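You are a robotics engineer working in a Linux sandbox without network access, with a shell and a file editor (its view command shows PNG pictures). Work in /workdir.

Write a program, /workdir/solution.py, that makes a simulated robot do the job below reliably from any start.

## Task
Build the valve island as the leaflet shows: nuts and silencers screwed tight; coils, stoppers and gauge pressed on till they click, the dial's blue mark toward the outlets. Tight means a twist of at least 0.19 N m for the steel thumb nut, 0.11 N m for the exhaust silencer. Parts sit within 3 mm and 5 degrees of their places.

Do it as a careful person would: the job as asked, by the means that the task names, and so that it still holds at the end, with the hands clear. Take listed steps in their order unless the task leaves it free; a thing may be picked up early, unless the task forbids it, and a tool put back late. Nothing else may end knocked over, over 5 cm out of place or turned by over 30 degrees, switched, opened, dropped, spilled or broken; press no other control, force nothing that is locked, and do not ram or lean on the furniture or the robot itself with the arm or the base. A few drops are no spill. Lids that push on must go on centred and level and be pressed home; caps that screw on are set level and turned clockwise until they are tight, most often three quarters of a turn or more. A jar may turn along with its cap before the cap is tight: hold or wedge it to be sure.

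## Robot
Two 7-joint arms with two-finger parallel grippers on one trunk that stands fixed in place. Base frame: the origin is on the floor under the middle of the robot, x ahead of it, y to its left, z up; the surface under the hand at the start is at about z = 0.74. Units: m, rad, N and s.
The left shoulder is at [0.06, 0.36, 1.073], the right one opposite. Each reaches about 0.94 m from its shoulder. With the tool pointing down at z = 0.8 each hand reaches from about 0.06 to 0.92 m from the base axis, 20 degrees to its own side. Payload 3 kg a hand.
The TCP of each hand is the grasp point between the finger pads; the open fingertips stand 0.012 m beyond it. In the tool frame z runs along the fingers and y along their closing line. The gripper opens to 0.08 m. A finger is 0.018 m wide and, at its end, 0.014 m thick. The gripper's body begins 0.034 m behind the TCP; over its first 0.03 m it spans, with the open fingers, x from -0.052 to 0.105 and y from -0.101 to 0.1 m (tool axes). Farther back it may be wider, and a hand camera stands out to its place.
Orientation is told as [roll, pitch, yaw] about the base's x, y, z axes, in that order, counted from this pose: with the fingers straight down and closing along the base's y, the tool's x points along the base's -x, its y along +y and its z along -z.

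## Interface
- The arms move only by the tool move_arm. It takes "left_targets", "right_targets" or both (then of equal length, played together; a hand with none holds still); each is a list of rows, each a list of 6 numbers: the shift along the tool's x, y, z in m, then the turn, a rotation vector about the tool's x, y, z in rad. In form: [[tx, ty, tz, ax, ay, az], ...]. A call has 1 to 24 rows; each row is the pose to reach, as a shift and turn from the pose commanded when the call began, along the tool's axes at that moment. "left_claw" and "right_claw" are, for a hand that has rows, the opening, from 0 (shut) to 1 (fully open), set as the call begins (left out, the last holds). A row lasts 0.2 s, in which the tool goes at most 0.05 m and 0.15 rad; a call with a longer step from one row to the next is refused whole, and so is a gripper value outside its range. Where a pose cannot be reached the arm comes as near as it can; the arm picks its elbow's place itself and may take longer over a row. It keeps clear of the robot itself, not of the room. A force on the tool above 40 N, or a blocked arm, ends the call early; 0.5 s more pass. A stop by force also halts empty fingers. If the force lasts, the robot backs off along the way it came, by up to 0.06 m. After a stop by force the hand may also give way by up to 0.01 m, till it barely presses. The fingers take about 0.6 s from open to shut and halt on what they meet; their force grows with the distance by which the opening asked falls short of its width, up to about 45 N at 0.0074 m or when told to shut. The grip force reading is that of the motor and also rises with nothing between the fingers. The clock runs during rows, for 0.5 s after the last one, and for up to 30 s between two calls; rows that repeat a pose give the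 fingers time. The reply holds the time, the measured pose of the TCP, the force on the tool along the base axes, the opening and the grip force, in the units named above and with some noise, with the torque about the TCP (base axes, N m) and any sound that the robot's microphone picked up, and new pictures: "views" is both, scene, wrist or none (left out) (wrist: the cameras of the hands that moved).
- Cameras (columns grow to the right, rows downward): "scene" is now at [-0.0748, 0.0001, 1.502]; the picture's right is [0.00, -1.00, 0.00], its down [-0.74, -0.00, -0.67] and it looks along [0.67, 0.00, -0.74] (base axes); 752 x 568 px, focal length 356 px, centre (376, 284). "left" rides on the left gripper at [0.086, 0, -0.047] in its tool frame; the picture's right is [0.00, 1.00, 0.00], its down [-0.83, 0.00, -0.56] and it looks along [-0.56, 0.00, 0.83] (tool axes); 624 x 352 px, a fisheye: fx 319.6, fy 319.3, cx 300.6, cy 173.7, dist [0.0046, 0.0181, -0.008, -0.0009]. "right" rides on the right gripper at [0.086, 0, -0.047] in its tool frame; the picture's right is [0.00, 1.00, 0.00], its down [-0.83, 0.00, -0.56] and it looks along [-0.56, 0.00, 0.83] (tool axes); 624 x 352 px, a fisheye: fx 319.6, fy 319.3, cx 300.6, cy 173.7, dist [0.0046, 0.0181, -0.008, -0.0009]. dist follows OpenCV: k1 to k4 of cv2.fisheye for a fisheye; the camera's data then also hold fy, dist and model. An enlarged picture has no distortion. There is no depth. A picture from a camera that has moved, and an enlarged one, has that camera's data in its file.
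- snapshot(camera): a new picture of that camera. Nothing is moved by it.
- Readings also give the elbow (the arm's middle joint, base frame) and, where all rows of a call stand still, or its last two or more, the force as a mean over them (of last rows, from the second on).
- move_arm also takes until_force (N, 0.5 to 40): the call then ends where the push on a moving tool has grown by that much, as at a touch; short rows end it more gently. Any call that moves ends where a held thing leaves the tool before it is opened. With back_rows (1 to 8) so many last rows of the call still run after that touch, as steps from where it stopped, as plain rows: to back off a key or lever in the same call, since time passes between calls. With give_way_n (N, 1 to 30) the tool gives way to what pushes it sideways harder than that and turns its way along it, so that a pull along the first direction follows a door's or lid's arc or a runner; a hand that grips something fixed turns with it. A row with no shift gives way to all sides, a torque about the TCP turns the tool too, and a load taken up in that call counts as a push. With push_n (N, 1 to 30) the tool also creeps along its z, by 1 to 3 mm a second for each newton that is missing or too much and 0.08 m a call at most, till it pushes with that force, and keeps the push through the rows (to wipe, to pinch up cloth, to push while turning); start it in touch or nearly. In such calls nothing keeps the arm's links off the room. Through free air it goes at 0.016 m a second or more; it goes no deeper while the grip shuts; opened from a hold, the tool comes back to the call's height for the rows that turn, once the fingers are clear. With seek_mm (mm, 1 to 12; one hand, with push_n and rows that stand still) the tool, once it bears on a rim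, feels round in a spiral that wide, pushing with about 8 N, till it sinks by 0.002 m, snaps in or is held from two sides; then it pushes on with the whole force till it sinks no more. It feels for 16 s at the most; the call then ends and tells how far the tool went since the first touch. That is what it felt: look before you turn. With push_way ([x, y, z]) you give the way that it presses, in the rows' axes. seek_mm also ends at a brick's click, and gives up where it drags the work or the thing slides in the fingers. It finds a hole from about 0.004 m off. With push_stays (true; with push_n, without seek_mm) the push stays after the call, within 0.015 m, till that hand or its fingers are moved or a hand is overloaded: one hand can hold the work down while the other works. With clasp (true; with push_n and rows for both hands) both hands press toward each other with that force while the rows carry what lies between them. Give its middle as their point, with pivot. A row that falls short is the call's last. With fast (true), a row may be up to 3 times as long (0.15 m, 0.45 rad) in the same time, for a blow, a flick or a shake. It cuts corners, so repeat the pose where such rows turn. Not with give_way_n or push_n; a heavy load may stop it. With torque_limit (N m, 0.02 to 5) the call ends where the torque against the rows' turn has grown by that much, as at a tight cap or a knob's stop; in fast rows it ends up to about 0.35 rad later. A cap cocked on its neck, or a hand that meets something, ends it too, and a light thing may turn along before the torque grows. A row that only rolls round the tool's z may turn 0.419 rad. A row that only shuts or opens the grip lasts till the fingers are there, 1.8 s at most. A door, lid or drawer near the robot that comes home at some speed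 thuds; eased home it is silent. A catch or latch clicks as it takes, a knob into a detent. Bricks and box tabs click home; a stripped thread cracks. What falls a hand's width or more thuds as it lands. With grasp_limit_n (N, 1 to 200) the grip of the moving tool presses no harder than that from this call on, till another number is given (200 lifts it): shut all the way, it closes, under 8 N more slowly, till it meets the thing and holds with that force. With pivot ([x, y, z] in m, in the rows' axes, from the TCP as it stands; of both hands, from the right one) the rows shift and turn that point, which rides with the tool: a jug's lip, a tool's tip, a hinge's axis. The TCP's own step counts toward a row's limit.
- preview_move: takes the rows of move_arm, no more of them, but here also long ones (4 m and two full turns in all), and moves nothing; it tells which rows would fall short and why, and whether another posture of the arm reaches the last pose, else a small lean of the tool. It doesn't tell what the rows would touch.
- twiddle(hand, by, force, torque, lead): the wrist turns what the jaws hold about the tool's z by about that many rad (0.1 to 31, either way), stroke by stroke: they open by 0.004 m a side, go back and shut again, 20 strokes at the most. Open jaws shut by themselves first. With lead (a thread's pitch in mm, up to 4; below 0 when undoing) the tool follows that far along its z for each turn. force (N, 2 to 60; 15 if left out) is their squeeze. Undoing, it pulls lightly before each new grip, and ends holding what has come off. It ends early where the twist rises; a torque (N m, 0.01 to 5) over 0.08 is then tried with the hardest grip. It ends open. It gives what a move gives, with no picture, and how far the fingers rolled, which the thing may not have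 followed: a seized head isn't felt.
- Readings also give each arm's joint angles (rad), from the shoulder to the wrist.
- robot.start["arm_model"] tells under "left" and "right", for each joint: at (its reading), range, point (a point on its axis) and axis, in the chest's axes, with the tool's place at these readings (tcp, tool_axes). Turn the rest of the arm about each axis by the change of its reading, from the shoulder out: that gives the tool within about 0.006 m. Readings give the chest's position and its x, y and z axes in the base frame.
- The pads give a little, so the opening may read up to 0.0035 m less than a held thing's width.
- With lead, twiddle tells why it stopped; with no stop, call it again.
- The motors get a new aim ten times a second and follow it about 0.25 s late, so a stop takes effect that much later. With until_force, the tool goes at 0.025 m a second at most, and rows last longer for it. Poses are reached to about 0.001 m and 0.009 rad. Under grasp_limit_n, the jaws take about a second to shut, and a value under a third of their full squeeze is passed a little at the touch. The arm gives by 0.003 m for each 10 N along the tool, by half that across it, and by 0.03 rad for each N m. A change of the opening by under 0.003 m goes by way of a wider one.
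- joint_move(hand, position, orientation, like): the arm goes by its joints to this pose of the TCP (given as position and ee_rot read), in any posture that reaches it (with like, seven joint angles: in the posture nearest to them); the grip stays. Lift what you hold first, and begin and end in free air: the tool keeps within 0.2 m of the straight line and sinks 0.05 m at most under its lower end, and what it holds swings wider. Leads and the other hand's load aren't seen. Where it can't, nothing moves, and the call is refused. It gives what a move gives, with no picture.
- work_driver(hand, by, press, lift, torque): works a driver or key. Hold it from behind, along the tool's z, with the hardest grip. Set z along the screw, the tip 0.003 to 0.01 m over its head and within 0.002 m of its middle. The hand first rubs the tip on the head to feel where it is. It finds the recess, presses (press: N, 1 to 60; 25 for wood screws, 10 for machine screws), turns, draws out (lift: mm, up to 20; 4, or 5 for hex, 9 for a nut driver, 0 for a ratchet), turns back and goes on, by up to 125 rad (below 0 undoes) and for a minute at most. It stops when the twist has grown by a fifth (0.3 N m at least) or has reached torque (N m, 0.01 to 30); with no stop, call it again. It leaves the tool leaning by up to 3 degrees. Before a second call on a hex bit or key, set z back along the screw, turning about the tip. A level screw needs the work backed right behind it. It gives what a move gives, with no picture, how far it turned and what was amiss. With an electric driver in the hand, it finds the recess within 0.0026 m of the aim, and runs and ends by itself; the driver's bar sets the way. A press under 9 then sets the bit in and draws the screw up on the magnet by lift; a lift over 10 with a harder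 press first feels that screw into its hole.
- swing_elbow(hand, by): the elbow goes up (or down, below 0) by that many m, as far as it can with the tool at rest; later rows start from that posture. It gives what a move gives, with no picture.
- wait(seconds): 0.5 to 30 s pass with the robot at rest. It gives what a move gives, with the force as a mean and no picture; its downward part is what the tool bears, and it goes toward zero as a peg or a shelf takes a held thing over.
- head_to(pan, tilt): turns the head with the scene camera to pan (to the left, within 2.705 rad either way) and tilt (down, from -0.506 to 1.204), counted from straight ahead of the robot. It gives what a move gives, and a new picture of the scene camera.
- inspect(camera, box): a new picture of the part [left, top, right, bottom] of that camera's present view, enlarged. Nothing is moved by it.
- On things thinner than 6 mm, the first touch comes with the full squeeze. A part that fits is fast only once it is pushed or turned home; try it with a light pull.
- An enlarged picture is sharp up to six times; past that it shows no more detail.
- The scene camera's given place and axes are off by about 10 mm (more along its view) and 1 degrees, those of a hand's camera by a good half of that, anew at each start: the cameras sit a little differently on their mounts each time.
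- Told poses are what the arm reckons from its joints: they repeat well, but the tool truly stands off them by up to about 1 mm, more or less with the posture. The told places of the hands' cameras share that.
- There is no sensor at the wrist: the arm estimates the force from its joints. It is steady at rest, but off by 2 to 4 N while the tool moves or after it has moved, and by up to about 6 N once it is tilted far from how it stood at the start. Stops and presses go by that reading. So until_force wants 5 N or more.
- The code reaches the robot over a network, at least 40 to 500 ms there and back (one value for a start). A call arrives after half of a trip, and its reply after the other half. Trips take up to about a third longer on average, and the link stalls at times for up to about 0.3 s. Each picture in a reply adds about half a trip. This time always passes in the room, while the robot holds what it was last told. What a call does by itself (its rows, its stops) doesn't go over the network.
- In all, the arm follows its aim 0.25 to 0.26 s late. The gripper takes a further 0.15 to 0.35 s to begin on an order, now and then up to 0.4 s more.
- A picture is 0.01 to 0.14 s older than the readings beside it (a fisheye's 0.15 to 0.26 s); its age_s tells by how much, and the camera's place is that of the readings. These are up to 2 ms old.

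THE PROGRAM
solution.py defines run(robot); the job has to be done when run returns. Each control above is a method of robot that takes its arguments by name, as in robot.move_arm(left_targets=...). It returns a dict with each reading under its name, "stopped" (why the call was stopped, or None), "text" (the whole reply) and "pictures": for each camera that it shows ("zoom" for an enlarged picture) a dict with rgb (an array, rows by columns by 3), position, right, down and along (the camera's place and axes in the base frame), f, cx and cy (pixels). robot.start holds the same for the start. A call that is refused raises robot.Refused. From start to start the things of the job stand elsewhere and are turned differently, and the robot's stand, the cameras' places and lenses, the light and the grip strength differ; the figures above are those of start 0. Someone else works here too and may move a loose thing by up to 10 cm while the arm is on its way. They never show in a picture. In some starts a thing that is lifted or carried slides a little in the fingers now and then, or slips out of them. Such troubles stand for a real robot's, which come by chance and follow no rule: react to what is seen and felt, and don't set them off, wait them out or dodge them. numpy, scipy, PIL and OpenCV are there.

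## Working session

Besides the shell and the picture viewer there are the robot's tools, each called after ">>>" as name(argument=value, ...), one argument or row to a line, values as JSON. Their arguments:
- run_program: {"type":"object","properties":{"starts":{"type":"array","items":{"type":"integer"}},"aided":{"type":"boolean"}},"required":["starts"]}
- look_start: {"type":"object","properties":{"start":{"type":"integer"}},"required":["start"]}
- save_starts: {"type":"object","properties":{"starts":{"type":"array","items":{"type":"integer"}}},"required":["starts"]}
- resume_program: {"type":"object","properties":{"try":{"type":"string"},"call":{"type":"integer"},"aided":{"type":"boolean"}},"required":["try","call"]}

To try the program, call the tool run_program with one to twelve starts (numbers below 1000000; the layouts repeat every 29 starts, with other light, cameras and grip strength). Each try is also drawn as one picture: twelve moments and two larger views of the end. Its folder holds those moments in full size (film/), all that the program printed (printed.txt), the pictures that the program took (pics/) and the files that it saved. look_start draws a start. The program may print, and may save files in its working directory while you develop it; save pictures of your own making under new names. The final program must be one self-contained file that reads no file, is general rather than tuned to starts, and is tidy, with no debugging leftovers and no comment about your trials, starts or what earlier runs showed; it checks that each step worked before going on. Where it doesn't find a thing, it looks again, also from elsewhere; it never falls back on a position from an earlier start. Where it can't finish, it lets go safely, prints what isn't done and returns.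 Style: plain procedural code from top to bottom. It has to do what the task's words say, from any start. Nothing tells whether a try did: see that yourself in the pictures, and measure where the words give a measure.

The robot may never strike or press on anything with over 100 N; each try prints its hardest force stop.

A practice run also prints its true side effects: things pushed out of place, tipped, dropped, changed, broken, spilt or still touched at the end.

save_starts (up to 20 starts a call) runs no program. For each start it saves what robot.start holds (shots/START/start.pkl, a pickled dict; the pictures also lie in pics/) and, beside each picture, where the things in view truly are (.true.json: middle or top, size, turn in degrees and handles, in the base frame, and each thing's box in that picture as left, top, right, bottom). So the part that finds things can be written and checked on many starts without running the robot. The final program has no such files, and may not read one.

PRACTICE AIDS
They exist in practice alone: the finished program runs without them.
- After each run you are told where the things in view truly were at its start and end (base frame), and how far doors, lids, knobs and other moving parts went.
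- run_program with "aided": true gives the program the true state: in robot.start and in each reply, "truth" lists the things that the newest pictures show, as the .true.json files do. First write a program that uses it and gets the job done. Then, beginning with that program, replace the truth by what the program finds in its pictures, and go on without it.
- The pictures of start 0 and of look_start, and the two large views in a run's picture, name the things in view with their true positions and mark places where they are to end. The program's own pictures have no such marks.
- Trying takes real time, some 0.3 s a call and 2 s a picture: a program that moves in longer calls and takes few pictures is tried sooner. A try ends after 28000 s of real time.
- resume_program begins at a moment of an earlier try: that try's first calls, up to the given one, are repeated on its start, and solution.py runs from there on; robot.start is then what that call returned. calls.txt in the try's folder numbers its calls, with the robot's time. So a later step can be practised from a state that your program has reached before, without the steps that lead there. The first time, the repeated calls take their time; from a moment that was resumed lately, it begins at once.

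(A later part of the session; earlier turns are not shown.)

```bash
cd /workdir; cat src/f_plan.py src/g_act.py
```

```text
# ---------------------------------------------------------------- planning grips

# Per part (mm): the stretch of its height that the pads take, its width between the fingers for each turn of
# the hand about it, how far over its seat it first meets something, and where it comes to rest by itself.
PARTS = {
    "valve": SimpleNamespace(stretch=(8, 30), widths=(56, 24) * 2, entry=8.5, rest=0),
    "bar": SimpleNamespace(stretch=(0, 8), widths=(18,) * 2, entry=20, rest=0),
    "nut": SimpleNamespace(stretch=(13, 25), widths=(25,) * 24, entry=12, rest=7.5),
    "silencer": SimpleNamespace(stretch=(22, 38), widths=(20.6,) * 24, entry=9, rest=4),
    "coil": SimpleNamespace(stretch=(6, 24), widths=(24,) * 24, entry=16, rest=0),
    "stopper": SimpleNamespace(stretch=(11, 25), widths=(14.8,) * 24, entry=10, rest=0),
    "gauge": SimpleNamespace(stretch=(19, 35), widths=(40,) * 24, entry=10, rest=0),
}
SCREWS, CLIPS = ("nut", "silencer"), ("coil", "stopper", "gauge")
STANDOFF, WIDE, NARROW = 45 * MM, 10 * MM, 6 * MM


def grips(part, pitches):
    """Tool poses in a part's frame, as (turns about the part, forms of grip), with their widths and costs."""
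    data = PARTS[part.kind]
    low, high = np.array(data.stretch) * MM
    asides = (0,) if not any(pitches) else (-8, -4, 0, 4, 8)
    pitch, height, aside = grid(np.multiply(pitches, DEG), np.arange(low - 8 * MM, high + 10 * MM, 2.2 * MM),
                                np.multiply(asides, MM))
    forms = shift(aside, 0, height) @ turn(y=pitch) @ DOWN
    axis = moved(inverse(forms), np.outer(np.linspace(low, high, 21), UP))
    between = (abs(axis[..., 0]) < 8.5 * MM) & (abs(axis[..., 2] - 1.7 * MM) < 9 * MM)
    cover = between.mean(1) * max(1, (high - low) / 0.018)
    off_middle = abs((axis[..., 0] * between).sum(1)) / np.maximum(between.sum(1), 1)
    shallow = moved(inverse(forms), shape(part.kind).hull)[..., 2].min(1) > -0.03
    keep = shallow & (cover > (0.45 if any(pitches) else 0.25))
    forms, cost = forms[keep], (2 * (1 - np.minimum(cover, 1)) + off_middle / 0.008)[keep]
    if part.kind == "bar":
        forms = (shift(x=np.array([0, -0.04, 0.04]))[:, None] @ forms).reshape(-1, 4, 4)
        cost = np.add.outer([0, 1.5, 1.5], cost).ravel()
    yaws = circle(len(data.widths))
    if len(yaws) > 4:
        yaws = yaws + np.arctan2(part.pose[2, 1], part.pose[2, 0])
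    poses = turn(z=yaws)[:, None] @ forms
    widths, cost = np.broadcast_arrays(np.multiply(data.widths, MM)[:, None], cost)
    return poses, widths, cost


def room_cost(poses, widths, slack):
    """Cost of the hand's closeness to the charted things; infinite where it would touch."""
    margin = np.zeros(widths.shape)
    for width in np.unique(widths):
        mine = (widths == width) & (poses[..., 2, 2] < -0.4)
        margin[mine] = clearance(shift(z=-1.2 * MM) @ poses[mine], hand_points(width + slack, width))
    return np.where(margin > 0, 2 / np.maximum(margin, 1), np.inf)


def reach_cost(hand, poses, cost, offset, most=300):
    """Adds, for the cheapest poses, the cost of reaching them and their offset poses; gives the joints of those."""
    cost = np.where(length(poses[..., :3, 3] - 0.207 * poses[..., :3, 2] - shoulder(hand)) < 0.81, cost, np.inf)
    total, joints = np.full(cost.shape, np.inf), np.zeros(cost.shape + (7,))
    best = np.argsort(cost, axis=None)[:min(most, np.isfinite(cost).sum())]
    if len(best):
        index = np.unravel_index(best, cost.shape)
        found, effort = postures(hand, poses[index])
        joints[index], reached = solve_from(hand, offset(poses[index]), found)
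        total[index] = np.where(reached & arm_is_clear(hand, joints[index]), cost[index] + effort, np.inf)
    return total, joints


def backed_off(poses):
    return poses @ shift(z=-STANDOFF)


def hovering(poses):
    return shift(z=0.06) @ poses


def taking_cost(part, poses, widths, cost):
    """For each hand, the costs and joints of taking a part by these grips."""
    tools = part.pose @ poses
    chart(without=[part])
    cost = cost + room_cost(tools, widths, WIDE) + 3 * abs(tools[..., 2, 1]) + 0.1 * S.random.random(cost.shape)
    costs = {}
    for hand in HANDS:
        total, joints = reach_cost(hand, tools, cost, backed_off, 600)
        costs[hand] = total + 0.05 * length(joints - S.joints[hand]), joints
    return costs


def plan_fitting(part, seat):
    """A hand and a grip that suit both where the part is and its seat, or None."""
    if tilt(part.pose) > 40 * DEG:
        return None
    for pitches in [(0,)] if part.kind in SCREWS + ("bar",) else [(0,), (-20, -10, 10, 20)]:
        poses, widths, cost = grips(part, pitches)
        taking = taking_cost(part, poses, widths, cost)
        tools = S.manifold.pose @ seat @ poses
        room = room_cost(tools, widths, NARROW) + 6 * (1 + tools[..., 2, 2]) ** 0.5
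        plans = []
        for hand in HANDS:
            first, first_joints = taking[hand]
            second, second_joints = reach_cost(hand, tools, room + np.where(np.isinf(first).all(0), np.inf, 0), hovering)
            turned = np.broadcast_to(np.arange(len(poses))[:, None], first.shape)
            if part.kind not in ("valve", "gauge"):
                turned = np.broadcast_to(np.argmin(second, 0), first.shape)
            total = first + np.take_along_axis(second, turned, 0)
            i, form = np.unravel_index(np.argmin(total), total.shape)
            j = turned[i, form]
            plans.append(SimpleNamespace(
                hand=hand, grip=poses[i, form], width=widths[i, form], joints=first_joints[i, form], spot=None,
                seat=seat @ poses[j, form] @ inverse(poses[i, form]), end_joints=second_joints[j, form],
                cost=total[i, form]))
        best = min(plans, key=lambda plan: plan.cost)
        if np.isfinite(best.cost):
            return best
    return None


def free_spots(part, radius, hand):
    """Places with flat ground for this radius, and costs for crowding and for distance from a hand's shoulder."""
    chart(without=[part])
    spots = np.c_[bench_middle() + S.random.uniform([-0.27, -0.45], [0.12, 0.45], (20000, 2)), np.zeros(20000)]
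    spots[:, 2] = S.heights[map_cell(spots)]

    def rises(radii):
        distance, angle = grid(radii, circle(20))
        ring = np.c_[distance * np.cos(angle), distance * np.sin(angle), 0 * angle]
        return S.heights[map_cell(spots[:, None] + ring)] - spots[:, 2:]

    spots = spots[(abs(rises(radius * np.array([0.3, 0.6, 1]))) < 0.02 * MM).all(1) & (spots[:, 2] < TABLE + 0.03)]
    crowding = 12 * (rises(radius + np.array([0.008, 0.02, 0.035, 0.05, 0.08])) > 9 * MM).mean(1)
    distance = length((spots - shoulder(hand))[:, :2])
    return spots, crowding + 20 * np.maximum(abs(distance - 0.53) - 0.1, 0)


def plan_spot(part, seat, hand, poses, widths, cost):
    """A free spot where a hand can set the part down, upright if it can, from one of these grips; or None."""
    next_hand = nearest_hand((S.manifold.pose @ seat)[:3, 3])
    model, count = shape(part.kind), 8000
    stands = {"valve": 0.036, "bar": 0.12, "coil": 0.017, "nut": 0.015}.get(part.kind, 0.011)
    for leans, radius in (((0,), stands), ((-90, 90), model.radius + 0.008), ((180,), model.radius + 0.008)):
        spots, spot_cost = free_spots(part, radius, next_hand)
        if not len(spots):
            continue
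        weights = np.exp(-spot_cost / 2) * np.where(spots[:, 2] > TABLE + MM, 4, 1)
        where = S.random.choice(len(spots), count, p=weights / weights.sum())
        which = S.random.integers(0, len(poses), count)
        level_fingers = turn(z=np.arctan2(poses[which, 0, 1], poses[which, 1, 1]))
        targets = turn(z=S.random.uniform(0, 2 * np.pi, count)) @ turn(y=S.random.choice(leans, count) * DEG)
        targets = targets @ level_fingers @ shift(*-model.middle)
        targets = frame(spots[where] - np.outer(moved(targets, model.hull)[..., 2].min(1), UP)) @ targets
        tools = targets @ poses[which]
        head_outward = (targets[:, :3, 2] * unit((spots[where] - shoulder(next_hand)) * [1, 1, 0])).sum(1)
        total = cost[which] + spot_cost[where] + head_outward + 1.5 * (1 + tools[:, 2, 2]) + 0.3 * (spots[where, 2] > TABLE + MM)
        above_table = moved(tools, hand_points(0.03, 0.03)[::4])[..., 2].min(1) > TABLE + 1.5 * MM
        hopeful = np.argsort(np.where(above_table, total, np.inf))[:min(2500, above_table.sum())]
        total = total[hopeful] + room_cost(tools[hopeful], widths[which[hopeful]], WIDE)
        total, joints = reach_cost(hand, tools[hopeful], total, hovering, 400)
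        if np.isfinite(total).any():
            best = np.argmin(total)
            k = hopeful[best]
            return SimpleNamespace(hand=hand, index=which[k], grip=poses[which[k]], width=widths[which[k]],
                                   spot=targets[k], end_joints=joints[best], cost=10 + total[best] + abs(leans[0]) / 9)
    return None


def plan_staging(part, seat):
    """A way to move a part to a better place, or to turn it toward upright, or None."""
    lean = 5 * round(tilt(part.pose) / DEG / 5)
    pitches = np.arange(-180, 180, 5)
    poses, widths, cost = grips(part, pitches[abs(abs(pitches) - lean) <= (15 if part.kind == "bar" else 60)])
    if lean > 40:
        level = abs((part.pose @ poses[:, 0])[:, 2, 1]) < 0.3
        poses, widths, cost = poses[level], widths[level], cost[level]
    else:
        coarse = S.random.permutation(poses.shape[1])[:150]
        poses, widths, cost = poses[:, coarse], widths[:, coarse], cost[:, coarse]
    plans = []
    for hand, (total, joints) in taking_cost(part, poses, widths, cost).items():
        able = np.isfinite(total)
        if able.any() and (plan := plan_spot(part, seat, hand, poses[able], widths[able], total[able])):
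            plan.joints = joints[able][plan.index]
            plans.append(plan)
    return min(plans, key=lambda plan: plan.cost, default=None)


def plan_move(part, seat):
    plan = plan_fitting(part, seat) or plan_staging(part, seat)
    if plan is None:
        raise Trouble(f"no hand finds room to take the {part.kind}")
    return plan
# ---------------------------------------------------------------- handling

PITCH = 1.25 * MM
TIGHT = {"nut": 0.27, "silencer": 0.17}


def approach(part, plan, replan):
    """Look at a part from close by, plan with what is seen, and bring the hand before it. Gives the plan."""
    views = []
    for _ in range(5):
        if not views or views[-1].camera != plan.hand:
            views = [look_down_on(plan.hand, middle_of(part), 0.2, 0.11 + 0.02 * (part.kind == "bar"), plan.joints)]
        else:
            travel(plan.hand, backed_off(part.pose @ plan.grip), plan.joints, plan.width + WIDE)
            views = [views[0], photograph(plan.hand, middle_of(part), min(shape(part.kind).radius + 0.025, 0.08))]
        before, spot = part.pose, middle_of(part)
        if not locate(part, views):
            S.mirages.append((spot, part.kind))
            raise Trouble(f"the {part.kind} is not where it was seen before")
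        change = untwist(inverse(before @ plan.grip) @ part.pose @ plan.grip)
        log("change", change / MM_DEG)  # DEV
        if len(views) == 1 and not review(views[0], part):
            raise Trouble(f"a part near the {part.kind} is not where it was seen before")
        if len(views) == 2 and length(change[:3]) < 3 * MM and length(change[3:]) < 6 * DEG:
            return plan
        plan = replan()
    raise Trouble(f"the pictures of the {part.kind} do not agree")


def close_on(hand, part, grip, width):
    """Move the open hand onto a part and shut it."""
    goal = part.pose @ grip
    glide(hand, goal @ shift(z=-0.028))
    if touch(hand, goal, 10):
        raise Trouble(f"the {hand} hand met something on its way to the {part.kind}")
    set_fingers(hand, 0, force=200)
    log("shut", part.kind, S.width[hand])  # DEV
    if not -4 * MM < S.width[hand] - width < 5 * MM:
        raise Trouble(f"the fingers shut to {S.width[hand] / MM:.0f} mm on the {part.kind}")


def pick(part, plan):
    hand = plan.hand
    close_on(hand, part, plan.grip, plan.width)
    slip = untwist(inverse(S.tool[hand]) @ part.pose @ plan.grip) * [1, 0, 1, 0, 1, 0]
    S.held[hand] = SimpleNamespace(part=part, pose=twist(slip) @ inverse(plan.grip), width=S.width[hand])
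    glide(hand, shift(z=0.04) @ S.aim[hand], speed=0.02)


def check_hold(hand, view):
    """See how the part sits in the fingers."""
    held, tool = S.held[hand], S.tool[hand]
    part = held.part
    if S.width[hand] < held.width - 4 * MM:
        raise Trouble(f"the {part.kind} has left the fingers")
    found = refine(part, [view], (0.5, 0.1, 0.3, 0.1, 0.4, 0.1), (1.5, 1), axes=tool)
    crowd = tool @ twist(S.random.normal(size=(3000, 6)) * [4, 0, 5, 0, 12, 0] * MM_DEG) @ held.pose
    guess = climb(part.kind, crowd, np.zeros(6), [view], [clues(view, [part])], rounds=1).pose
    for start in (part.pose, guess):
        slid = Thing(part.kind, start)
        better = refine(slid, [view], (3, 0.1, 3, 0.1, 8, 0.1), (3, 2, 1), axes=tool, without=[part])
        log("  slid?", round(found, 2), round(better, 2), untwist(inverse(tool) @ slid.pose @ inverse(held.pose)) / MM_DEG)  # DEV
        if better > found + 0.12:
            part.pose, found = slid.pose, better
    if found < 0.3:
        raise Trouble(f"the picture does not show the {part.kind} in the fingers")
    if part.kind == "gauge":
        part.pose = part.pose @ turn(z=mark_angle(part, [view]) or 0)
    log("hold", round(found, 2), untwist(inverse(tool) @ part.pose @ inverse(held.pose)) / MM_DEG)  # DEV
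    held.pose = inverse(tool) @ part.pose


def carry_over(hand, target, joints):
    """Bring the held part over a target pose, and take a picture of both."""
    travel(hand, hovering(target @ inverse(S.held[hand].pose)), joints)
    return photograph(hand, target[:3, 3] + 0.035 * UP, 0.085)


def check_room(hand, target):
    """Make sure that the hand, as it now holds the part, has room where it is to put it."""
    held = S.held[hand]
    chart(without=[held.part])
    if not clearance((target @ inverse(held.pose))[None], hand_points(S.width[hand] + NARROW / 2, S.width[hand]))[0]:
        raise Trouble(f"as the {held.part.kind} sits in the fingers, the hand has no room to put it down")


def let_go(hand, slack):
    """Open the fingers a little and draw the hand back."""
    S.held[hand] = None
    set_fingers(hand, S.width[hand] + slack + MM, rows=3)
    glide(hand, backed_off(S.aim[hand]), speed=0.02)


def set_down(hand, plan):
    """Stand or lay the held part on the planned spot."""
    held = S.held[hand]
    check_hold(hand, carry_over(hand, plan.spot, plan.end_joints))
    check_room(hand, plan.spot)
    goal = plan.spot @ inverse(held.pose)
    glide(hand, shift(z=8 * MM) @ goal, speed=0.02)
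    if not touch(hand, shift(z=-5 * MM) @ goal, 5):
        raise Trouble(f"the {held.part.kind} met no ground where it was to be set down")
    let_go(hand, WIDE)


def height_over(part, seat):
    return (inverse(S.manifold.pose @ seat) @ part.pose)[2, 3]


def press(hand, force, **options):
    """Push straight down with this force."""
    down = (-S.aim[hand][2, :3]).tolist()
    play(hand, np.tile(S.aim[hand], (2, 1, 1)), push_n=force, push_way=down, **options)


def insert(hand, plan):
    """Put the held part into its seat; press a clip till it clicks. The hand still holds it."""
    held = S.held[hand]
    part, data = held.part, PARTS[held.part.kind]

    def tool_at(height):
        return S.manifold.pose @ plan.seat @ shift(z=height * MM) @ inverse(held.pose)

    for _ in range(3):
        view = carry_over(hand, S.manifold.pose @ plan.seat, plan.end_joints)
        if not place_manifold(view):
            raise Trouble("the manifold is not where it was seen before")
        check_hold(hand, view)
        check_room(hand, S.manifold.pose @ plan.seat)
        if part.kind in SCREWS and tilt(held.pose @ DOWN) > 4 * DEG:
            raise Trouble(f"the {part.kind} sits askew in the fingers")
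        S.heard.clear()
        glide(hand, tool_at(data.entry + 14), speed=0.02)
        glide(hand, tool_at(data.entry + 4), speed=0.005)
        log("before", untwist(inverse(S.manifold.pose @ plan.seat) @ part.pose) / MM_DEG)  # DEV
        touch(hand, tool_at(-4))
        log("touch", untwist(inverse(S.manifold.pose @ plan.seat) @ part.pose) / MM_DEG, S.heard)  # DEV
        if height_over(part, plan.seat) > (data.rest + 1.5) * MM:
            press(hand, 10 if part.kind in SCREWS else 14, seek_mm=4)
            log("seek", untwist(inverse(S.manifold.pose @ plan.seat) @ part.pose) / MM_DEG, S.heard)  # DEV
        home = height_over(part, plan.seat) < (data.rest + (3.2 if part.kind in SCREWS else 1.5)) * MM
        if home and part.kind in CLIPS:
            touch(hand, shift(z=-6 * MM) @ S.aim[hand], 10)
            log("press", untwist(inverse(S.manifold.pose @ plan.seat) @ part.pose) / MM_DEG, S.heard)  # DEV
            home = bool(S.heard)
        if home:
            return
        glide(hand, shift(z=0.03) @ S.aim[hand], speed=0.01)
    raise Trouble(f"the {part.kind} does not go into its seat")


def check_seated(hand, part, seat):
    """Look at a part that was let go in its seat. Gives its height over the seat."""
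    part.seat, part.pose = None, S.manifold.pose @ part.seat
    view = photograph(hand, middle_of(part), 0.08)
    place_manifold(view)
    edges = refine(part, [view], (0.7, 0.7, 3, 0.5, 0.5, 1), (3, 2, 1))
    share = share_of(part, [view], [clues(view, [part])])
    off = untwist(inverse(S.manifold.pose @ seat) @ part.pose)
    log("seated", part.kind, round(share, 2), round(edges, 2), off / MM_DEG)  # DEV
    allowed = (PARTS[part.kind].rest + 1.5) * MM
    if edges < 0.35 or length(off[:2]) > 2 * MM or off[2] > allowed or length(off[3:5]) > 4 * DEG:
        raise Trouble(f"the picture does not show the {part.kind} in its seat")
    if part.kind == "gauge": log("mark", (mark_angle(part, [view]) or 0) / DEG)  # DEV
    part.seat = seat @ shift(z=off[2] * (part.kind in SCREWS))
    follow_manifold()
    return off[2]


def roll_range(hand, part, centre):
    """How far the hand, with open fingers, can roll back and on about a screw."""
    chart(without=[part])
    rolls = np.arange(-48, 49) * 0.1
    _, axes, _ = arm_frames(hand, S.joints[hand][None])
    wrist = S.joints[hand][6] + rolls * np.sign(axes[0, 6] @ centre[:3, 2])
    low, high = joint_room(hand)
    margin = clearance(shift(z=-MM) @ centre @ turn(z=rolls), hand_points(S.width[hand] + NARROW + MM, S.width[hand]))
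    blocked = rolls[(margin < 2) | (wrist < low[6] + 0.2) | (wrist > high[6] - 0.2) | (abs(rolls) > 4.75)]
    return blocked[blocked < 0].max() + 0.1, blocked[blocked > 0].min() - 0.1


def roll(hand, centre, start, end, step, **options):
    """Roll the tool about its axis. Gives the angle that it has reached and whether the twist stopped it."""
    angles = np.linspace(start, end, min(int(abs(end - start) / step) + 2, 21))
    reply = play(hand, centre @ turn(z=np.r_[[start] * (2 if "opening" in options else 0), angles]), **options)
    stop = reply["stopped"] or ""
    if stop and "torque" not in stop:
        raise Trouble(f"the {hand} hand was stopped in a turn ({stop})")
    return end + heading(inverse(centre @ turn(z=end)) @ S.tool[hand]) if abs(end - start) < 3 or not stop else \
        (start + end) / 2 + heading(inverse(centre @ turn(z=(start + end) / 2)) @ S.tool[hand]), bool(stop)


def turn_screw(hand, part, angle, torque=None):
    """Turn a gripped screw clockwise in strokes, by the angle or till it is tight. Tells whether it is tight."""
    centre, width, now = S.aim[hand], S.width[hand], 0.0
    first, last = roll_range(hand, part, centre)
    log("rolls", first, last)  # DEV
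    if last - first < 0.5:
        raise Trouble(f"the hand has no room to turn the {part.kind}")
    seated, proofs = False, 0
    set_fingers(hand, 0, force=15)
    while angle > 0 and proofs < 2:
        if last - now < 0.35:
            now, _ = roll(hand, centre, now, first, 0.41, opening=width + NARROW + MM)
            set_fingers(hand, 0, force=200 if seated else 15)
        end = min(last, now + (0.6 if seated else angle))
        centre = centre @ shift(z=0 if seated else PITCH * (end - now) / (2 * np.pi))
        reached, stopped = roll(hand, centre, now, end, 0.04 if seated else 0.41, torque_limit=torque if seated else 0.1)
        log("stroke", round(now, 2), round(reached, 2), stopped, seated, height_over(Thing("", S.tool[hand]), np.eye(4)))  # DEV
        angle, now = angle - max(reached - now, 0.2), reached
        if stopped and torque is None:
            break
        if stopped:
            proofs, seated = proofs + seated, True
            set_fingers(hand, width + NARROW + MM, rows=3)
            set_fingers(hand, 0, force=200)
    return proofs == 2
```

```bash
cd /workdir; cat src/h_job.py dev/hooks.py build.py vw.py t20.py t18.py par.sh
```

```text
# ---------------------------------------------------------------- the job

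# The leaflet's steps: each part and the place of its foot on the manifold (mm).
STEPS = ([("valve", x, 0, 0) for x in STATIONS] + [("bar", 0, STUD_ROW, 30)]
         + [("nut", x, STUD_ROW, 38) for x in STUDS] + [("silencer", x, PORT_ROW, -9) for x in EXHAUSTS]
         + [("coil", x, STEM, 30) for x in STATIONS] + [("stopper", x, PORT_ROW, -10) for x in AUXILIARIES]
         + [("gauge", 0, PORT_ROW, -10)])


def begin(robot):
    """Set up the state from the start readings."""
    start = robot.start
    vars(S).clear()
    S.robot, S.chest, S.random = robot, np.array(start["chest position"]), np.random.default_rng(0)
    S.arm_model = {hand: SimpleNamespace(**{key: np.array(value) for key, value in start["arm_model"][hand].items()})
                   for hand in HANDS}
    for model in S.arm_model.values():
        model.axis, model.tool_axes = unit(model.axis), Rotation.from_matrix(model.tool_axes).as_matrix()
    S.tool, S.joints, S.width, S.held, S.heard, S.mirages = {}, {}, {}, dict.fromkeys(HANDS), [], []
    note(start)
    S.aim = dict(S.tool)
    S.lens, S.mount, S.white = {}, {}, {}
    for camera, picture in start["pictures"].items():
        view = as_view(camera, picture)
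        pose = inverse(S.tool[camera]) @ view.told if camera in HANDS else view.told
        S.lens[camera] = SimpleNamespace(pose=pose, f=view.f, centre=view.centre,
                                         size=np.array(view.rgb.shape[1::-1]))
        S.mount[camera] = np.zeros(6)
    S.manifold, S.leaflet, S.mats = Thing("manifold"), Thing("leaflet"), [Thing("left mat"), Thing("right mat")]
    S.parts = [Thing(kind) for kind, *_ in STEPS]
    S.things = [S.manifold, S.leaflet] + S.mats + S.parts
    chart()


def choose(kind, seat):
    """The loose part of this kind that is the easiest to bring to the seat, and a plan for it."""
    if all(part.pose is None for part in loose(kind)):
        sweep([kind])
    parts = [part for part in loose(kind) if part.pose is not None]
    if not parts:
        raise Trouble(f"no picture shows a loose {kind}")
    for planner in (plan_fitting, plan_staging):
        options = [(part, plan) for part in parts if (plan := planner(part, seat))]
        if options:
            return min(options, key=lambda option: option[1].cost)
    raise Trouble(f"no hand finds room to take a {kind}")


def install(kind, seat):
    """Bring a part to its seat, by way of a free spot if need be."""
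    part, plan = choose(kind, seat)
    for _ in range(6):
        plan = approach(part, plan, lambda: plan_move(part, seat))
        log("plan", kind, plan.hand, "stage" if plan.spot is not None else "fit", round(plan.cost, 2), middle_of(part), untwist(DOWN @ plan.grip) / MM_DEG)  # DEV
        pick(part, plan)
        if plan.spot is None:
            break
        set_down(plan.hand, plan)
        plan = plan_move(part, seat)
    else:
        raise Trouble(f"the {kind} cannot be taken so that it fits")
    insert(plan.hand, plan)
    S.held[plan.hand], part.seat = None, plan.seat @ shift(z=PARTS[kind].rest * MM)
    if kind in SCREWS:
        turn_screw(plan.hand, part, 3 * np.pi)
    let_go(plan.hand, NARROW)
    check_seated(plan.hand, part, plan.seat)
    return part


def screw_down(part, seat, gap=None):
    """Turn a screw that stands in its seat till it is tight, or till only the gap is left under it."""
    for _ in range(5):
        poses, widths, cost = grips(part, (0,))
        chart(without=[part])
        room = room_cost(part.pose @ poses, widths, NARROW)
        cost = cost + room + 4 * np.isinf(room).mean(0) + 2 * sum(np.isinf(np.roll(room, k, 0)) for k in range(-4, 5)) / 9
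        options = {hand: reach_cost(hand, part.pose @ poses, cost, backed_off) for hand in HANDS}
        totals = {hand: total + 0.1 * length(joints - S.joints[hand]) for hand, (total, joints) in options.items()}
        hand = min(HANDS, key=lambda hand: totals[hand].min())
        best = np.unravel_index(np.argmin(totals[hand]), cost.shape)
        if np.isinf(totals[hand][best]):
            raise Trouble(f"no hand finds room to turn the {part.kind}")
        travel(hand, backed_off(part.pose @ poses[best]), options[hand][1][best], widths[best] + NARROW)
        spin = part.seat @ shift(z=seat[2, 3] - part.seat[2, 3])
        height = check_seated(hand, part, spin)
        if gap is not None and height < gap + 0.3 * MM:
            return
        close_on(hand, part, poses[best], widths[best])
        if gap is None:
            tight = turn_screw(hand, part, 2 * np.pi * (height / PITCH + 3), TIGHT[part.kind])
        else:
            tight = turn_screw(hand, part, 2 * np.pi * (height - gap) / PITCH)
        let_go(hand, NARROW)
        if check_seated(hand, part, spin) < (1.5 * MM if gap is None else gap + 0.3 * MM) and (tight or gap):
            return
    raise Trouble(f"the {part.kind} does not come tight")


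def free_hands(seat):
    """Put down what a hand still holds, and draw both hands back."""
    for hand in HANDS:
        held = S.held[hand]
        if held and S.width[hand] > held.width - 4 * MM:
            glide(hand, shift(z=max(0, TABLE + 0.13 - S.tool[hand][2, 3])) @ S.aim[hand], speed=0.015)
            plan = plan_spot(held.part, seat, hand, inverse(held.pose)[None], np.array([held.width]), np.zeros(1))
            if plan is None:
                raise Trouble(f"there is no spot to put down the {held.part.kind}")
            set_down(hand, plan)
        elif S.tool[hand][2, 3] < TABLE + 0.11:
            let_go(hand, NARROW)
        S.held[hand] = None


def persist(seat, step, *arguments):
    """Do a step; after a trouble free the hands, look at the bench again and try anew."""
    for attempt in range(8):
        try:
            if attempt:
                free_hands(seat)
                if step is not survey_bench:
                    survey_again()
            return step(*arguments)
        except (Trouble, S.robot.Refused) as trouble:
            print(f"Trying again: {trouble}.")
            log("TROUBLE", trouble)  # DEV
    raise Trouble("a step failed time after time")


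def run(robot):
    begin(robot)
    done = 0
    try:
        persist(np.eye(4), survey_bench)
        for kind, *place in STEPS:
            step(kind, shift(*np.multiply(place, MM)))
            done += 1
    except Trouble as trouble:
        print(f"Stopping: {trouble}. Not done:", ", ".join(kind for kind, *_ in STEPS[done:]))
    for hand in HANDS:
        park(hand)


def step(kind, seat):
    part = persist(seat, install, kind, seat)
    if kind == "silencer":
        persist(seat, screw_down, part, seat)
    elif kind == "nut" and len(fitted("nut")) == 1:
        persist(seat, screw_down, part, seat, 0.4 * MM)
    elif kind == "nut":
        other = next(nut for nut in fitted("nut") if nut is not part)
        for nut in (part, other, part):
            persist(seat, screw_down, nut, seat)
# ======== development hooks
import pickle as _pk, time as _time, os as _os, traceback as _tb
np.set_printoptions(precision=2, suppress=True, linewidth=250)
_D = SimpleNamespace(calls=0, views=0, clock=0, t0=_time.time(), truth=None)
def log(*words):
    words = [np.round(w, 4).tolist() if isinstance(w, np.ndarray) and abs(w).max() < 1.2 and w.size == 3 else w for w in words]
    with open('log.txt', 'a') as f:
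        print(f'[{_D.calls} v{_D.views} {_D.clock:.0f}s r{_time.time()-_D.t0:.0f} c{_time.process_time():.0f}]', ' '.join(str(w) for w in words).replace('np.float32', '').replace('np.float64', ''), file=f)
class _Robot:
    def __init__(s, robot): s._r = robot; s.start = robot.start; s.Refused = robot.Refused
    def __getattr__(s, name):
        f = getattr(s._r, name)
        def call(**k):
            _D.calls += 1
            r = f(**k)
            _D.clock = r.get('clock', _D.clock); _D.truth = r.get('truth', _D.truth)
            odd = [l[:200] for l in r['text'].split('\n') if any(w in l for w in ('heard', 'out of reach', 'stopped', 'seek', 'felt'))]
            if odd or name == 'joint_move': log('   >', name, odd)
            return r
        return call
def _state():
    return {k: v for k, v in vars(S).items() if k not in ('robot', 'heights', 'widened', 'roomy', 'last', 'finds')}
def _save(obj, path):
    import io
    class P(_pk.Pickler):
        def reducer_override(s, o):
            if isinstance(o, Thing): return (SimpleNamespace, (), dict(vars(o)))
            return NotImplemented
    with open(path, 'wb') as f: P(f).dump(obj)
def _restore(st):
    new = {id(t): Thing(**vars(t)) for t in st['things']}
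    vars(S).clear(); vars(S).update(st)
    S.things = [new[id(t)] for t in st['things']]; S.manifold, S.leaflet, *rest = S.things; S.mats, S.parts = rest[:2], rest[2:]
    for h in S.held.values():
        if h: h.part = new[id(h.part)]
_photograph = photograph
def photograph(camera, target, radius):
    v = _photograph(camera, target, radius)
    _os.makedirs('vw', exist_ok=True)
    d = {k: x for k, x in vars(v).items() if k not in ('light', 'maps', 'rgb')}
    d.update(png=cv2.imencode('.png', v.rgb)[1], target=np.array(target), truth=_D.truth)
    _save((_state(), d), f'vw/{_D.views}.pkl'); _D.views += 1
    return v
_step = step
def step(kind, seat):
    _save(_state(), f'state_{_D.calls}.pkl'); log('=====', kind, seat[:3, 3] / MM)
    _step(kind, seat)
_run = run
def run(robot):
    robot = _Robot(robot)
    try:
        if _os.path.exists('/workdir/dev/resume.txt') and 'arm_model' not in robot.start:
            path, count = open('/workdir/dev/resume.txt').read().split()
            _restore(_pk.load(open(path, 'rb'))); S.robot = robot; chart(); _D.calls = int(path.split('_')[-1][:-4])
            for kind, *place in STEPS[len(fitted()):][:int(count)]:
                step(kind, shift(*np.multiply(place, MM)))
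        else:
            _run(robot)
    except Exception:
        log(_tb.format_exc()); print(_tb.format_exc()[-600:])
    log('END')
import sys,glob
txt='\n\n'.join(open(f).read().rstrip('\n')+'\n' for f in sorted(glob.glob('/workdir/src/*.py')))
open('/workdir/lib.py','w').write(txt)
if len(sys.argv)==1: txt=''.join(l for l in txt.splitlines(True) if '# DEV' not in l)
for f in sys.argv[1:]: txt+='\n\n'+open('/workdir/dev/'+f+'.py').read()
open('/workdir/solution.py','w').write(txt)
compile(txt,'solution.py','exec')
import sys,glob,pickle
from lib import *
import lib
from mont import mont
np.set_printoptions(precision=2,suppress=True,linewidth=200)
def rundir(r): return sorted(glob.glob(f'/workdir/runs/{r}*'))[0] if not r.startswith('/') else r
def restore(st):
    new={id(t):Thing(**vars(t)) for t in st['things']}
    vars(S).clear(); vars(S).update(st)
    S.things=[new[id(t)] for t in st['things']]; S.manifold,S.leaflet,*rest=S.things; S.mats,S.parts=rest[:2],rest[2:]
    for h in S.held.values():
        if h: h.part=new[id(h.part)]
    S.random=np.random.default_rng(1)
def getv(r,n,state=True):
    st,d=pickle.load(open(f'{rundir(r)}/vw/{n}.pkl','rb'))
    if state: restore(st)
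    v=SimpleNamespace(**d); v.rgb=cv2.imdecode(v.png,1); v.maps={}; v.light=cv2.GaussianBlur((v.rgb/np.float32(255))**2.2,(0,0),0.7)
    return v
def overlay(view,things=None,col=(255,0,255),img=None):
    im=(view.rgb if img is None else img).copy()
    for t in (things if things is not None else [S.manifold]+S.parts):
        if t.pose is None: continue
        for u,v in visible_edges(view,t,t.pose).pixels.round().astype(int): im[v:v+2,u:u+2]=col
    return im
def verbose(): lib.log=lambda *w: print(' '.join(str(x) for x in w).replace('np.float32','').replace('np.float64',''))
if __name__=='__main__':
    r=sys.argv[1]; idx=eval(sys.argv[2]); cols=int(sys.argv[3]) if len(sys.argv)>3 else 3; size=int(sys.argv[4]) if len(sys.argv)>4 else 480
    ims=[]
    for n in idx:
        v=getv(r,n); ims.append(overlay(v) if len(sys.argv)<6 else v.rgb)
    mont(ims,'/workdir/v/m.png',cols,size,list(idx))
# residuals of model edges for fitted parts in close wrist views (pose fixed in z and tilt by the manifold)
from vw import *
import collections,os
kinds=sys.argv[1].split(','); ROWS=collections.defaultdict(list); nv=0
for r in glob.glob('/workdir/runs/'+sys.argv[2]):
  N=len(glob.glob(r+'/vw/*.pkl')); used=0
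  for n in range(15,N):
    v=getv(r,n)
    if v.camera=='scene' or used>=int(sys.argv[3]): continue
    T=[t for t in fitted() if t.kind in kinds and shows(v,t) and length(middle_of(t)-eye_pose(v)[:3,3])<.2]
    if not T: continue
    keep=[(t,t.seat) for t in fitted('valve')]
    if 'valve' in kinds:
        for t,_ in keep: t.seat=None
    q=refine(S.manifold,[v],(3,3,1,.05,.05,1),(3,2,1,1))
    for t,s in keep: t.seat=s
    if q<.8: continue
    follow_manifold(); used+=1
    for t in T:
        refine(t,[v],(.15,.15,.4*(t.kind in SCREWS),0,0,.2),(1.5,1.5)); nv+=1
        (e,),rr=S.last; rr=rr*e.sigma; p=e.points; m=len(p)
        if not m: continue
        cen=np.array([0,.014,0]) if t.kind=='valve' else np.zeros(3)
        rad=length((p-cen)[:,:2]); dirs=[unit((p-cen)*[1,1,0]),np.tile(UP,(m,1))]
        nodes={(round(r_*1e3,1),round(z*1e3,1)) for s in SOLIDS[t.kind] if s.radii for r_,z in zip(s.radii,(s.low[2],s.high[2]))}
        keys=[(round(a*1e3,1),round(b*1e3,1)) for a,b in zip(rad,p[:,2])]; keys=[k if k in nodes else ('side',k[0]) for k in keys]
        if t.kind in('valve','bar'):
            B=SOLIDS[t.kind][0].high*1e3
            for i in range(m):
                a=abs(p[i])*1e3
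                if t.kind=='valve' and rad[i]<.005 and a[2]>B[2]-.5: continue
                ex=np.isclose(a[:2],B[:2]); zz=round(a[2],1) if np.isclose(a[2],B[2]) or a[2]<.01 else 'v'
                keys[i]=('box',bool(ex[0]),bool(ex[1]),zz) if ex.any() else ('other',)
                dirs[0][i]=np.sign(p[i])*np.r_[ex,0]
        G=np.stack([((pixels_of(v,moved(t.pose,p+1e-3*d))-pixels_of(v,moved(t.pose,p)))*e.normals).sum(1) for d in dirs],1)
        for i in range(m): ROWS[t.kind,keys[i]].append((*G[i],-rr[i],e.clear[i]))
print(nv,'fits')
for k in sorted(ROWS,key=str):
    a=np.array(ROWS[k])
    if len(a)<25: continue
    x=np.zeros(2)
    for _ in range(10):
        w=a[:,3]/(1+((a[:,:2]@x-a[:,2])/1.)**2)
        x=np.linalg.solve(a[:,:2].T@(a[:,:2]*w[:,None])+np.eye(2)*3,a[:,:2].T@(w*a[:,2]))
    print(k[0],*k[1],'| n',len(a),'d',x.round(2),'ok',round(np.mean(a[:,3]*(abs(a[:,:2]@x-a[:,2])<1)),2))
from dat import *
import time,sys
for n in eval(sys.argv[1]):
    V=load3(n); del V; S.mirages=[]; t0=time.process_time(); out=[]
    for p in true_parts(n):
        if not any(t.kind==p.kind and t.pose is not None and length(middle_of(t)-p.centre)<.02 for t in S.parts):
            t=[t for t in S.parts if t.kind==p.kind and t.pose is None][0]; t.pose=rested(t.kind,(p.pose@turn(y=p.tilt*DEG))[None],ground())[0]
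    chart()
    for h in HANDS:
        j,c=postures(h,PARKED[h][None]); S.joints[h]=j[0]
        if n==0: print(h,j,c)
    for kind,*place in STEPS:
        seat=shift(*np.multiply(place,MM)); txt=kind[:3]
        try:
            part,plan=choose(kind,seat)
            for k in range(6):
                pitch=round(np.degrees(np.arccos(np.clip(-plan.grip[2,2],-1,1))))
                txt+=f' {plan.hand[0].upper()}{plan.cost:.1f}'+(f'p{pitch}' if pitch else '')
                if plan.spot is None: break
                txt+=f'[{tilt(part.pose)/DEG:.0f}>{tilt(plan.spot)/DEG:.0f} z{(moved(plan.spot,shape(kind).hull)[:,2].min()-TABLE)*1e3:.0f}]'
                part.pose=plan.spot; plan=plan_move(part,seat)
            part.seat=plan.seat; follow_manifold()
        except Trouble as e:
            txt+=' FAIL '+str(e); part=loose(kind)[0]; part.seat=seat; follow_manifold()
        out.append(txt)
    print(n,f'{time.process_time()-t0:.0f}s',' | '.join(out),flush=True)
export OMP_NUM_THREADS=1 OPENBLAS_NUM_THREADS=1; python3 build.py; (python3 $1 [0,1,2,3,4,5] > v/a.txt 2>&1 & python3 $1 [7,10,12,13,16] > v/b.txt 2>&1; wait); cat v/a.txt v/b.txt | sed 's/np.float..//g'
```

```bash
cd /workdir; ls runs runs/010_start4 | head -60; grep -n -i -A3 "trouble" runs/010_start9/log.txt | cut -c1-260 | head -40; tail -c 900 runs/010_start4/calls.txt
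```

```text
runs:
002_start1
003_start0
004_start0
005_start0
006_start0
007_start0
008_start0
008_start3
009_start1
009_start10
009_start12
009_start13
009_start16
009_start2
009_start4
009_start5
009_start7
010_start4
010_start9

runs/010_start4:
calls.txt
film
film.png
log.txt
pics
printed.txt
solution.py
state_31.pkl
state_47.pkl
state_63.pkl
vw
42:[68 v24 194s r312 c72] TROUBLE a part near the valve is not where it was seen before
43-[72 v27 201s r321 c72] manifold scene 0.9 [ 1.25  0.52  0.    0.   -0.   -0.14]
44-[74 v28 234s r371 c101] locate valve [(0, (0.93), (0.68), (1.78)), (5, (0.89), (0.65), (1.65)), (0, (0.84), (0.5), (1.52)), (7, (0.81), (0.6), (1.51)), (164, (0.66), (0.43), (1.21)), (164, (0.61), (0.43), (1.14)), (108, (0.69), (0.26), (0.93)), (108, (0.5),
45-[74 v28 234s r371 c101] change [-0.44  1.83  2.09 -0.   -0.   -0.6 ]
--
47:[74 v28 234s r373 c103] TROUBLE a part near the valve is not where it was seen before
48-[78 v31 242s r381 c103] manifold scene 0.9 [ 0.    0.01  0.    0.   -0.   -0.  ]
49-[80 v32 273s r423 c130] locate valve [(0, (0.94), (0.65), (1.77)), (1, (0.9), (0.63), (1.6)), (0, (0.83), (0.51), (1.52)), (4, (0.82), (0.58), (1.49)), (111, (0.71), (0.44), (1.18)), (167, (0.61), (0.43), (1.12)), (167, (0.56), (0.43), (1.1)), (111, (0.63),
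50-[80 v32 273s r423 c130] change [-0.52  1.87  1.9  -0.   -0.   -0.5 ]
--
70:[97 v36 315s r490 c139] TROUBLE a part near the valve is not where it was seen before
71-[101 v39 322s r500 c139] manifold scene 0.86 [ 0.71  0.91  0.    0.   -0.   -0.09]
72-[103 v40 358s r554 c171] locate valve [(0, (0.95), (0.81), (1.93)), (0, (0.95), (0.83), (1.83)), (0, (0.82), (0.7), (1.67)), (5, (0.82), (0.6), (1.46)), (167, (0.61), (0.26), (0.93)), (109, (0.62), (0.35), (0.93)), (109, (0.56), (0.29), (0.85)), (167, (0.53
73-[103 v40 358s r554 c171] change [-0.71  1.59  2.23 -0.    0.   -0.54]
--
75:[103 v40 358s r555 c172] TROUBLE a part near the valve is not where it was seen before
76-[107 v43 366s r565 c173] manifold scene 0.86 [-0. -0.  0.  0. -0.  0.]
77-[109 v44 402s r621 c206] locate valve [(0, (0.95), (0.76), (1.88)), (0, (0.83), (0.69), (1.68)), (6, (0.82), (0.57), (1.47)), (10, (0.81), (0.42), (1.29)), (161, (0.57), (0.33), (0.99)), (161, (0.56), (0.33), (0.98)), (82, (0.55), (0.16), (0.58)), (83, (0.3
78-[109 v44 402s r621 c206] change [-0.29  1.42  2.11 -0.    0.   -0.49]
--
80:[109 v44 402s r623 c208] TROUBLE a part near the valve is not where it was seen before
81-[113 v47 410s r632 c209] manifold scene 0.86 [ 0.   -0.01  0.    0.   -0.   -0.  ]
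82-[115 v48 446s r683 c239] locate valve [(0, (0.92), (0.8), (1.92)), (0, (0.83), (0.67), (1.69)), (4, (0.83), (0.58), (1.56)), (5, (0.8), (0.47), (1.33)), (165, (0.61), (0.45), (1.15)), (165, (0.56), (0.45), (1.09)), (87, (0.72), (0.23), (0.75)), (87, (0.38),
83-[115 v48 446s r683 c239] change [-0.38  1.59  2.43 -0.    0.   -0.5 ]
--
85:[115 v48 446s r685 c241] TROUBLE a part near the valve is not where it was seen before
86-[119 v51 453s r692 c241] manifold scene 0.86 [-0.  0.  0.  0. -0. -0.]
87-[121 v52 485s r737 c268] locate valve [(0, (0.95), (0.82), (1.94)), (0, (0.83), (0.71), (1.7)), (11, (0.9), (0.39), (1.32)), (158, (0.6), (0.52), (1.19)), (158, (0.53), (0.52), (1.15)), (11, (0.56), (0.39), (1.1)), (111, (0.66), (0.31), (0.91)), (111, (0.51
88-[121 v52 485s r737 c268] change [-0.36  1.45  2.05 -0.    0.   -0.52]
--
90:[121 v52 485s r738 c269] TROUBLE a part near the valve is not where it was seen before
91-[125 v55 491s r747 c269] manifold scene 0.86 [-0.  0.  0.  0. -0.  0.]
92-[127 v56 526s r797 c299] locate valve [(0, (0.94), (0.83), (1.95)), (0, (0.84), (0.7), (1.71)), (5, (0.86), (0.59), (1.59)), (7, (0.83), (0.58), (1.46)), (158, (0.49), (0.42), (1.0)), (158, (0.5), (0.42), (1.0)), (98, (0.61), (0.26), (0.81)), (98, (0.51), (
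93-[127 v56 526s r797 c299] change [-0.47  1.64  2.16 -0.    0.   -0.5 ]
--
95:[127 v56 526s r799 c301] TROUBLE a part near the valve is not where it was seen before
96-[131 v59 534s r809 c302] manifold scene 0.86 [-0.  0.  0.  0. -0.  0.]
97-[133 v60 565s r856 c328] locate valve [(0, (0.94), (0.78), (1.9)), (0, (0.81), (0.66), (1.64)), (1, (0.91), (0.58), (1.56)), (6, (0.81), (0.67), (1.52)), (162, (0.61), (0.44), (1.14)), (162, (0.57), (0.44), (1.08)), (85, (0.7), (0.12), (0.58)), (84, (0.45),
98-[133 v60 565s r856 c328] change [-0.47  1.66  2.33 -0.    0.   -0.55]
--
_arm
423 1291.7 s move_arm
424 1298.8 s move_arm
425 1299.2 s inspect
426 1306.8 s move_arm
427 1307.3 s inspect
428 1310.4 s move_arm
429 1313.0 s move_arm
430 1314.5 s move_arm
431 1316.2 s move_arm
432 1319.8 s move_arm
433 1320.2 s inspect
434 1322.8 s move_arm
435 1324.5 s move_arm
436 1326.4 s move_arm
437 1328.1 s move_arm
438 1333.5 s move_arm
439 1333.9 s inspect
440 1339.5 s move_arm
441 1339.9 s inspect
442 1342.8 s move_arm
443 1345.5 s move_arm
444 1347.3 s move_arm
445 1349.0 s move_arm
446 1353.3 s move_arm
447 1353.8 s inspect
448 1356.2 s move_arm
449 1358.1 s move_arm
450 1359.9 s move_arm
451 1361.5 s move_arm
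452 1368.8 s move_arm
453 1369.2 s inspect
454 1376.4 s move_arm
455 1376.8 s inspect
456 1380.0 s move_arm
457 1382.5 s move_arm
458 1384.0 s move_arm
459 1385.7 s move_arm
460 1388.0 s move_arm
461 1388.5 s inspect
462 1394.3 s move_arm
463 1396.7 s joint_move
```

```bash
cd /workdir; grep -rn "left_position\|clock" runs/00[3-7]*/printed.txt | head -3 | cut -c1-300; grep -h -i "commanded\|felt\|sank\|reach\|clear of" runs/00[3-7]*/printed.txt runs/00[3-7]*/*.txt 2>/dev/null | cut -c1-330 | sed 's/[0-9.-]\+/N/g' | sort | uniq -c | sort -rn | head -14
```

```text
runs/004_start0/printed.txt:2:go right 6 err [-0.025  0.     0.625] [-0.2865  0.2292  0.0006] None clock 1.9 real 1.1
runs/004_start0/printed.txt:4:go right 4 err [-27.9296  -0.9     -1.7723] [  0.3779 -10.0263  -0.0467] None clock 4.0 real 1.5
runs/004_start0/printed.txt:6:go right 9 err [-0.7968  0.7796  0.025 ] [-0.3085 -0.0033  0.1149] None clock 7.2 real 2.1
     10 down l [N, N, N] [N, N, N] F [N, N, N] T [N, N, N] w N N ["stopped in row N (left hand): the force on the tool changed by as much as was asked; the commanded pose now lies on the row's line, as far along as the tool got"] t N real N
      4 seek l [N, N, N] [N, N, N] F [N, N, N] T [N, N, N] w N N ['left_mean force: [N, N, N]', 'right_mean force: [N, N, N]', 'the left tool went since the first touch: [N, N, N]', 'stopped in row N (left hand): it sank and bears again, or is held
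      2 {'stopped': None, 'text': 'right hand would fall short: row N (row N: the arm is stretched; short by N m and N rad; no clear posture reaches the last pose from here)', 'right hand would fall short': 'row N (row N: the arm is stretched; short by N m and N rad; no clear posture reaches the last pose from here)', 'pictu
      2 seek l [N, N, N] [N, N, N] F [N, N, N] T [N, N, N] w N N ['left_mean force: [N, N, N]', 'right_mean force: [N, N, N]', 'the left tool went since the first touch: [N, N, N]', 'stopped in row N (left hand): it sank and bears again, or is held 
      2 seek l [N, N, N] [N, N, N] F [N, N, N] T [N, N, N] w N N ['left_mean force: [N, N, N]', 'right_mean force: [N, N, N]', 'the left tool went since the first touch: [N, N, N]', 'stopped in row N (left hand): it sank and bears again, or is 
      2 cart [N, N, N] [N, N, N] F [N, N, N] Tz N w N N ['right hand out of reach, approached as far as the arm can: row N (row N: the arm is stretched; short by N m and N rad)'] t N real N
```

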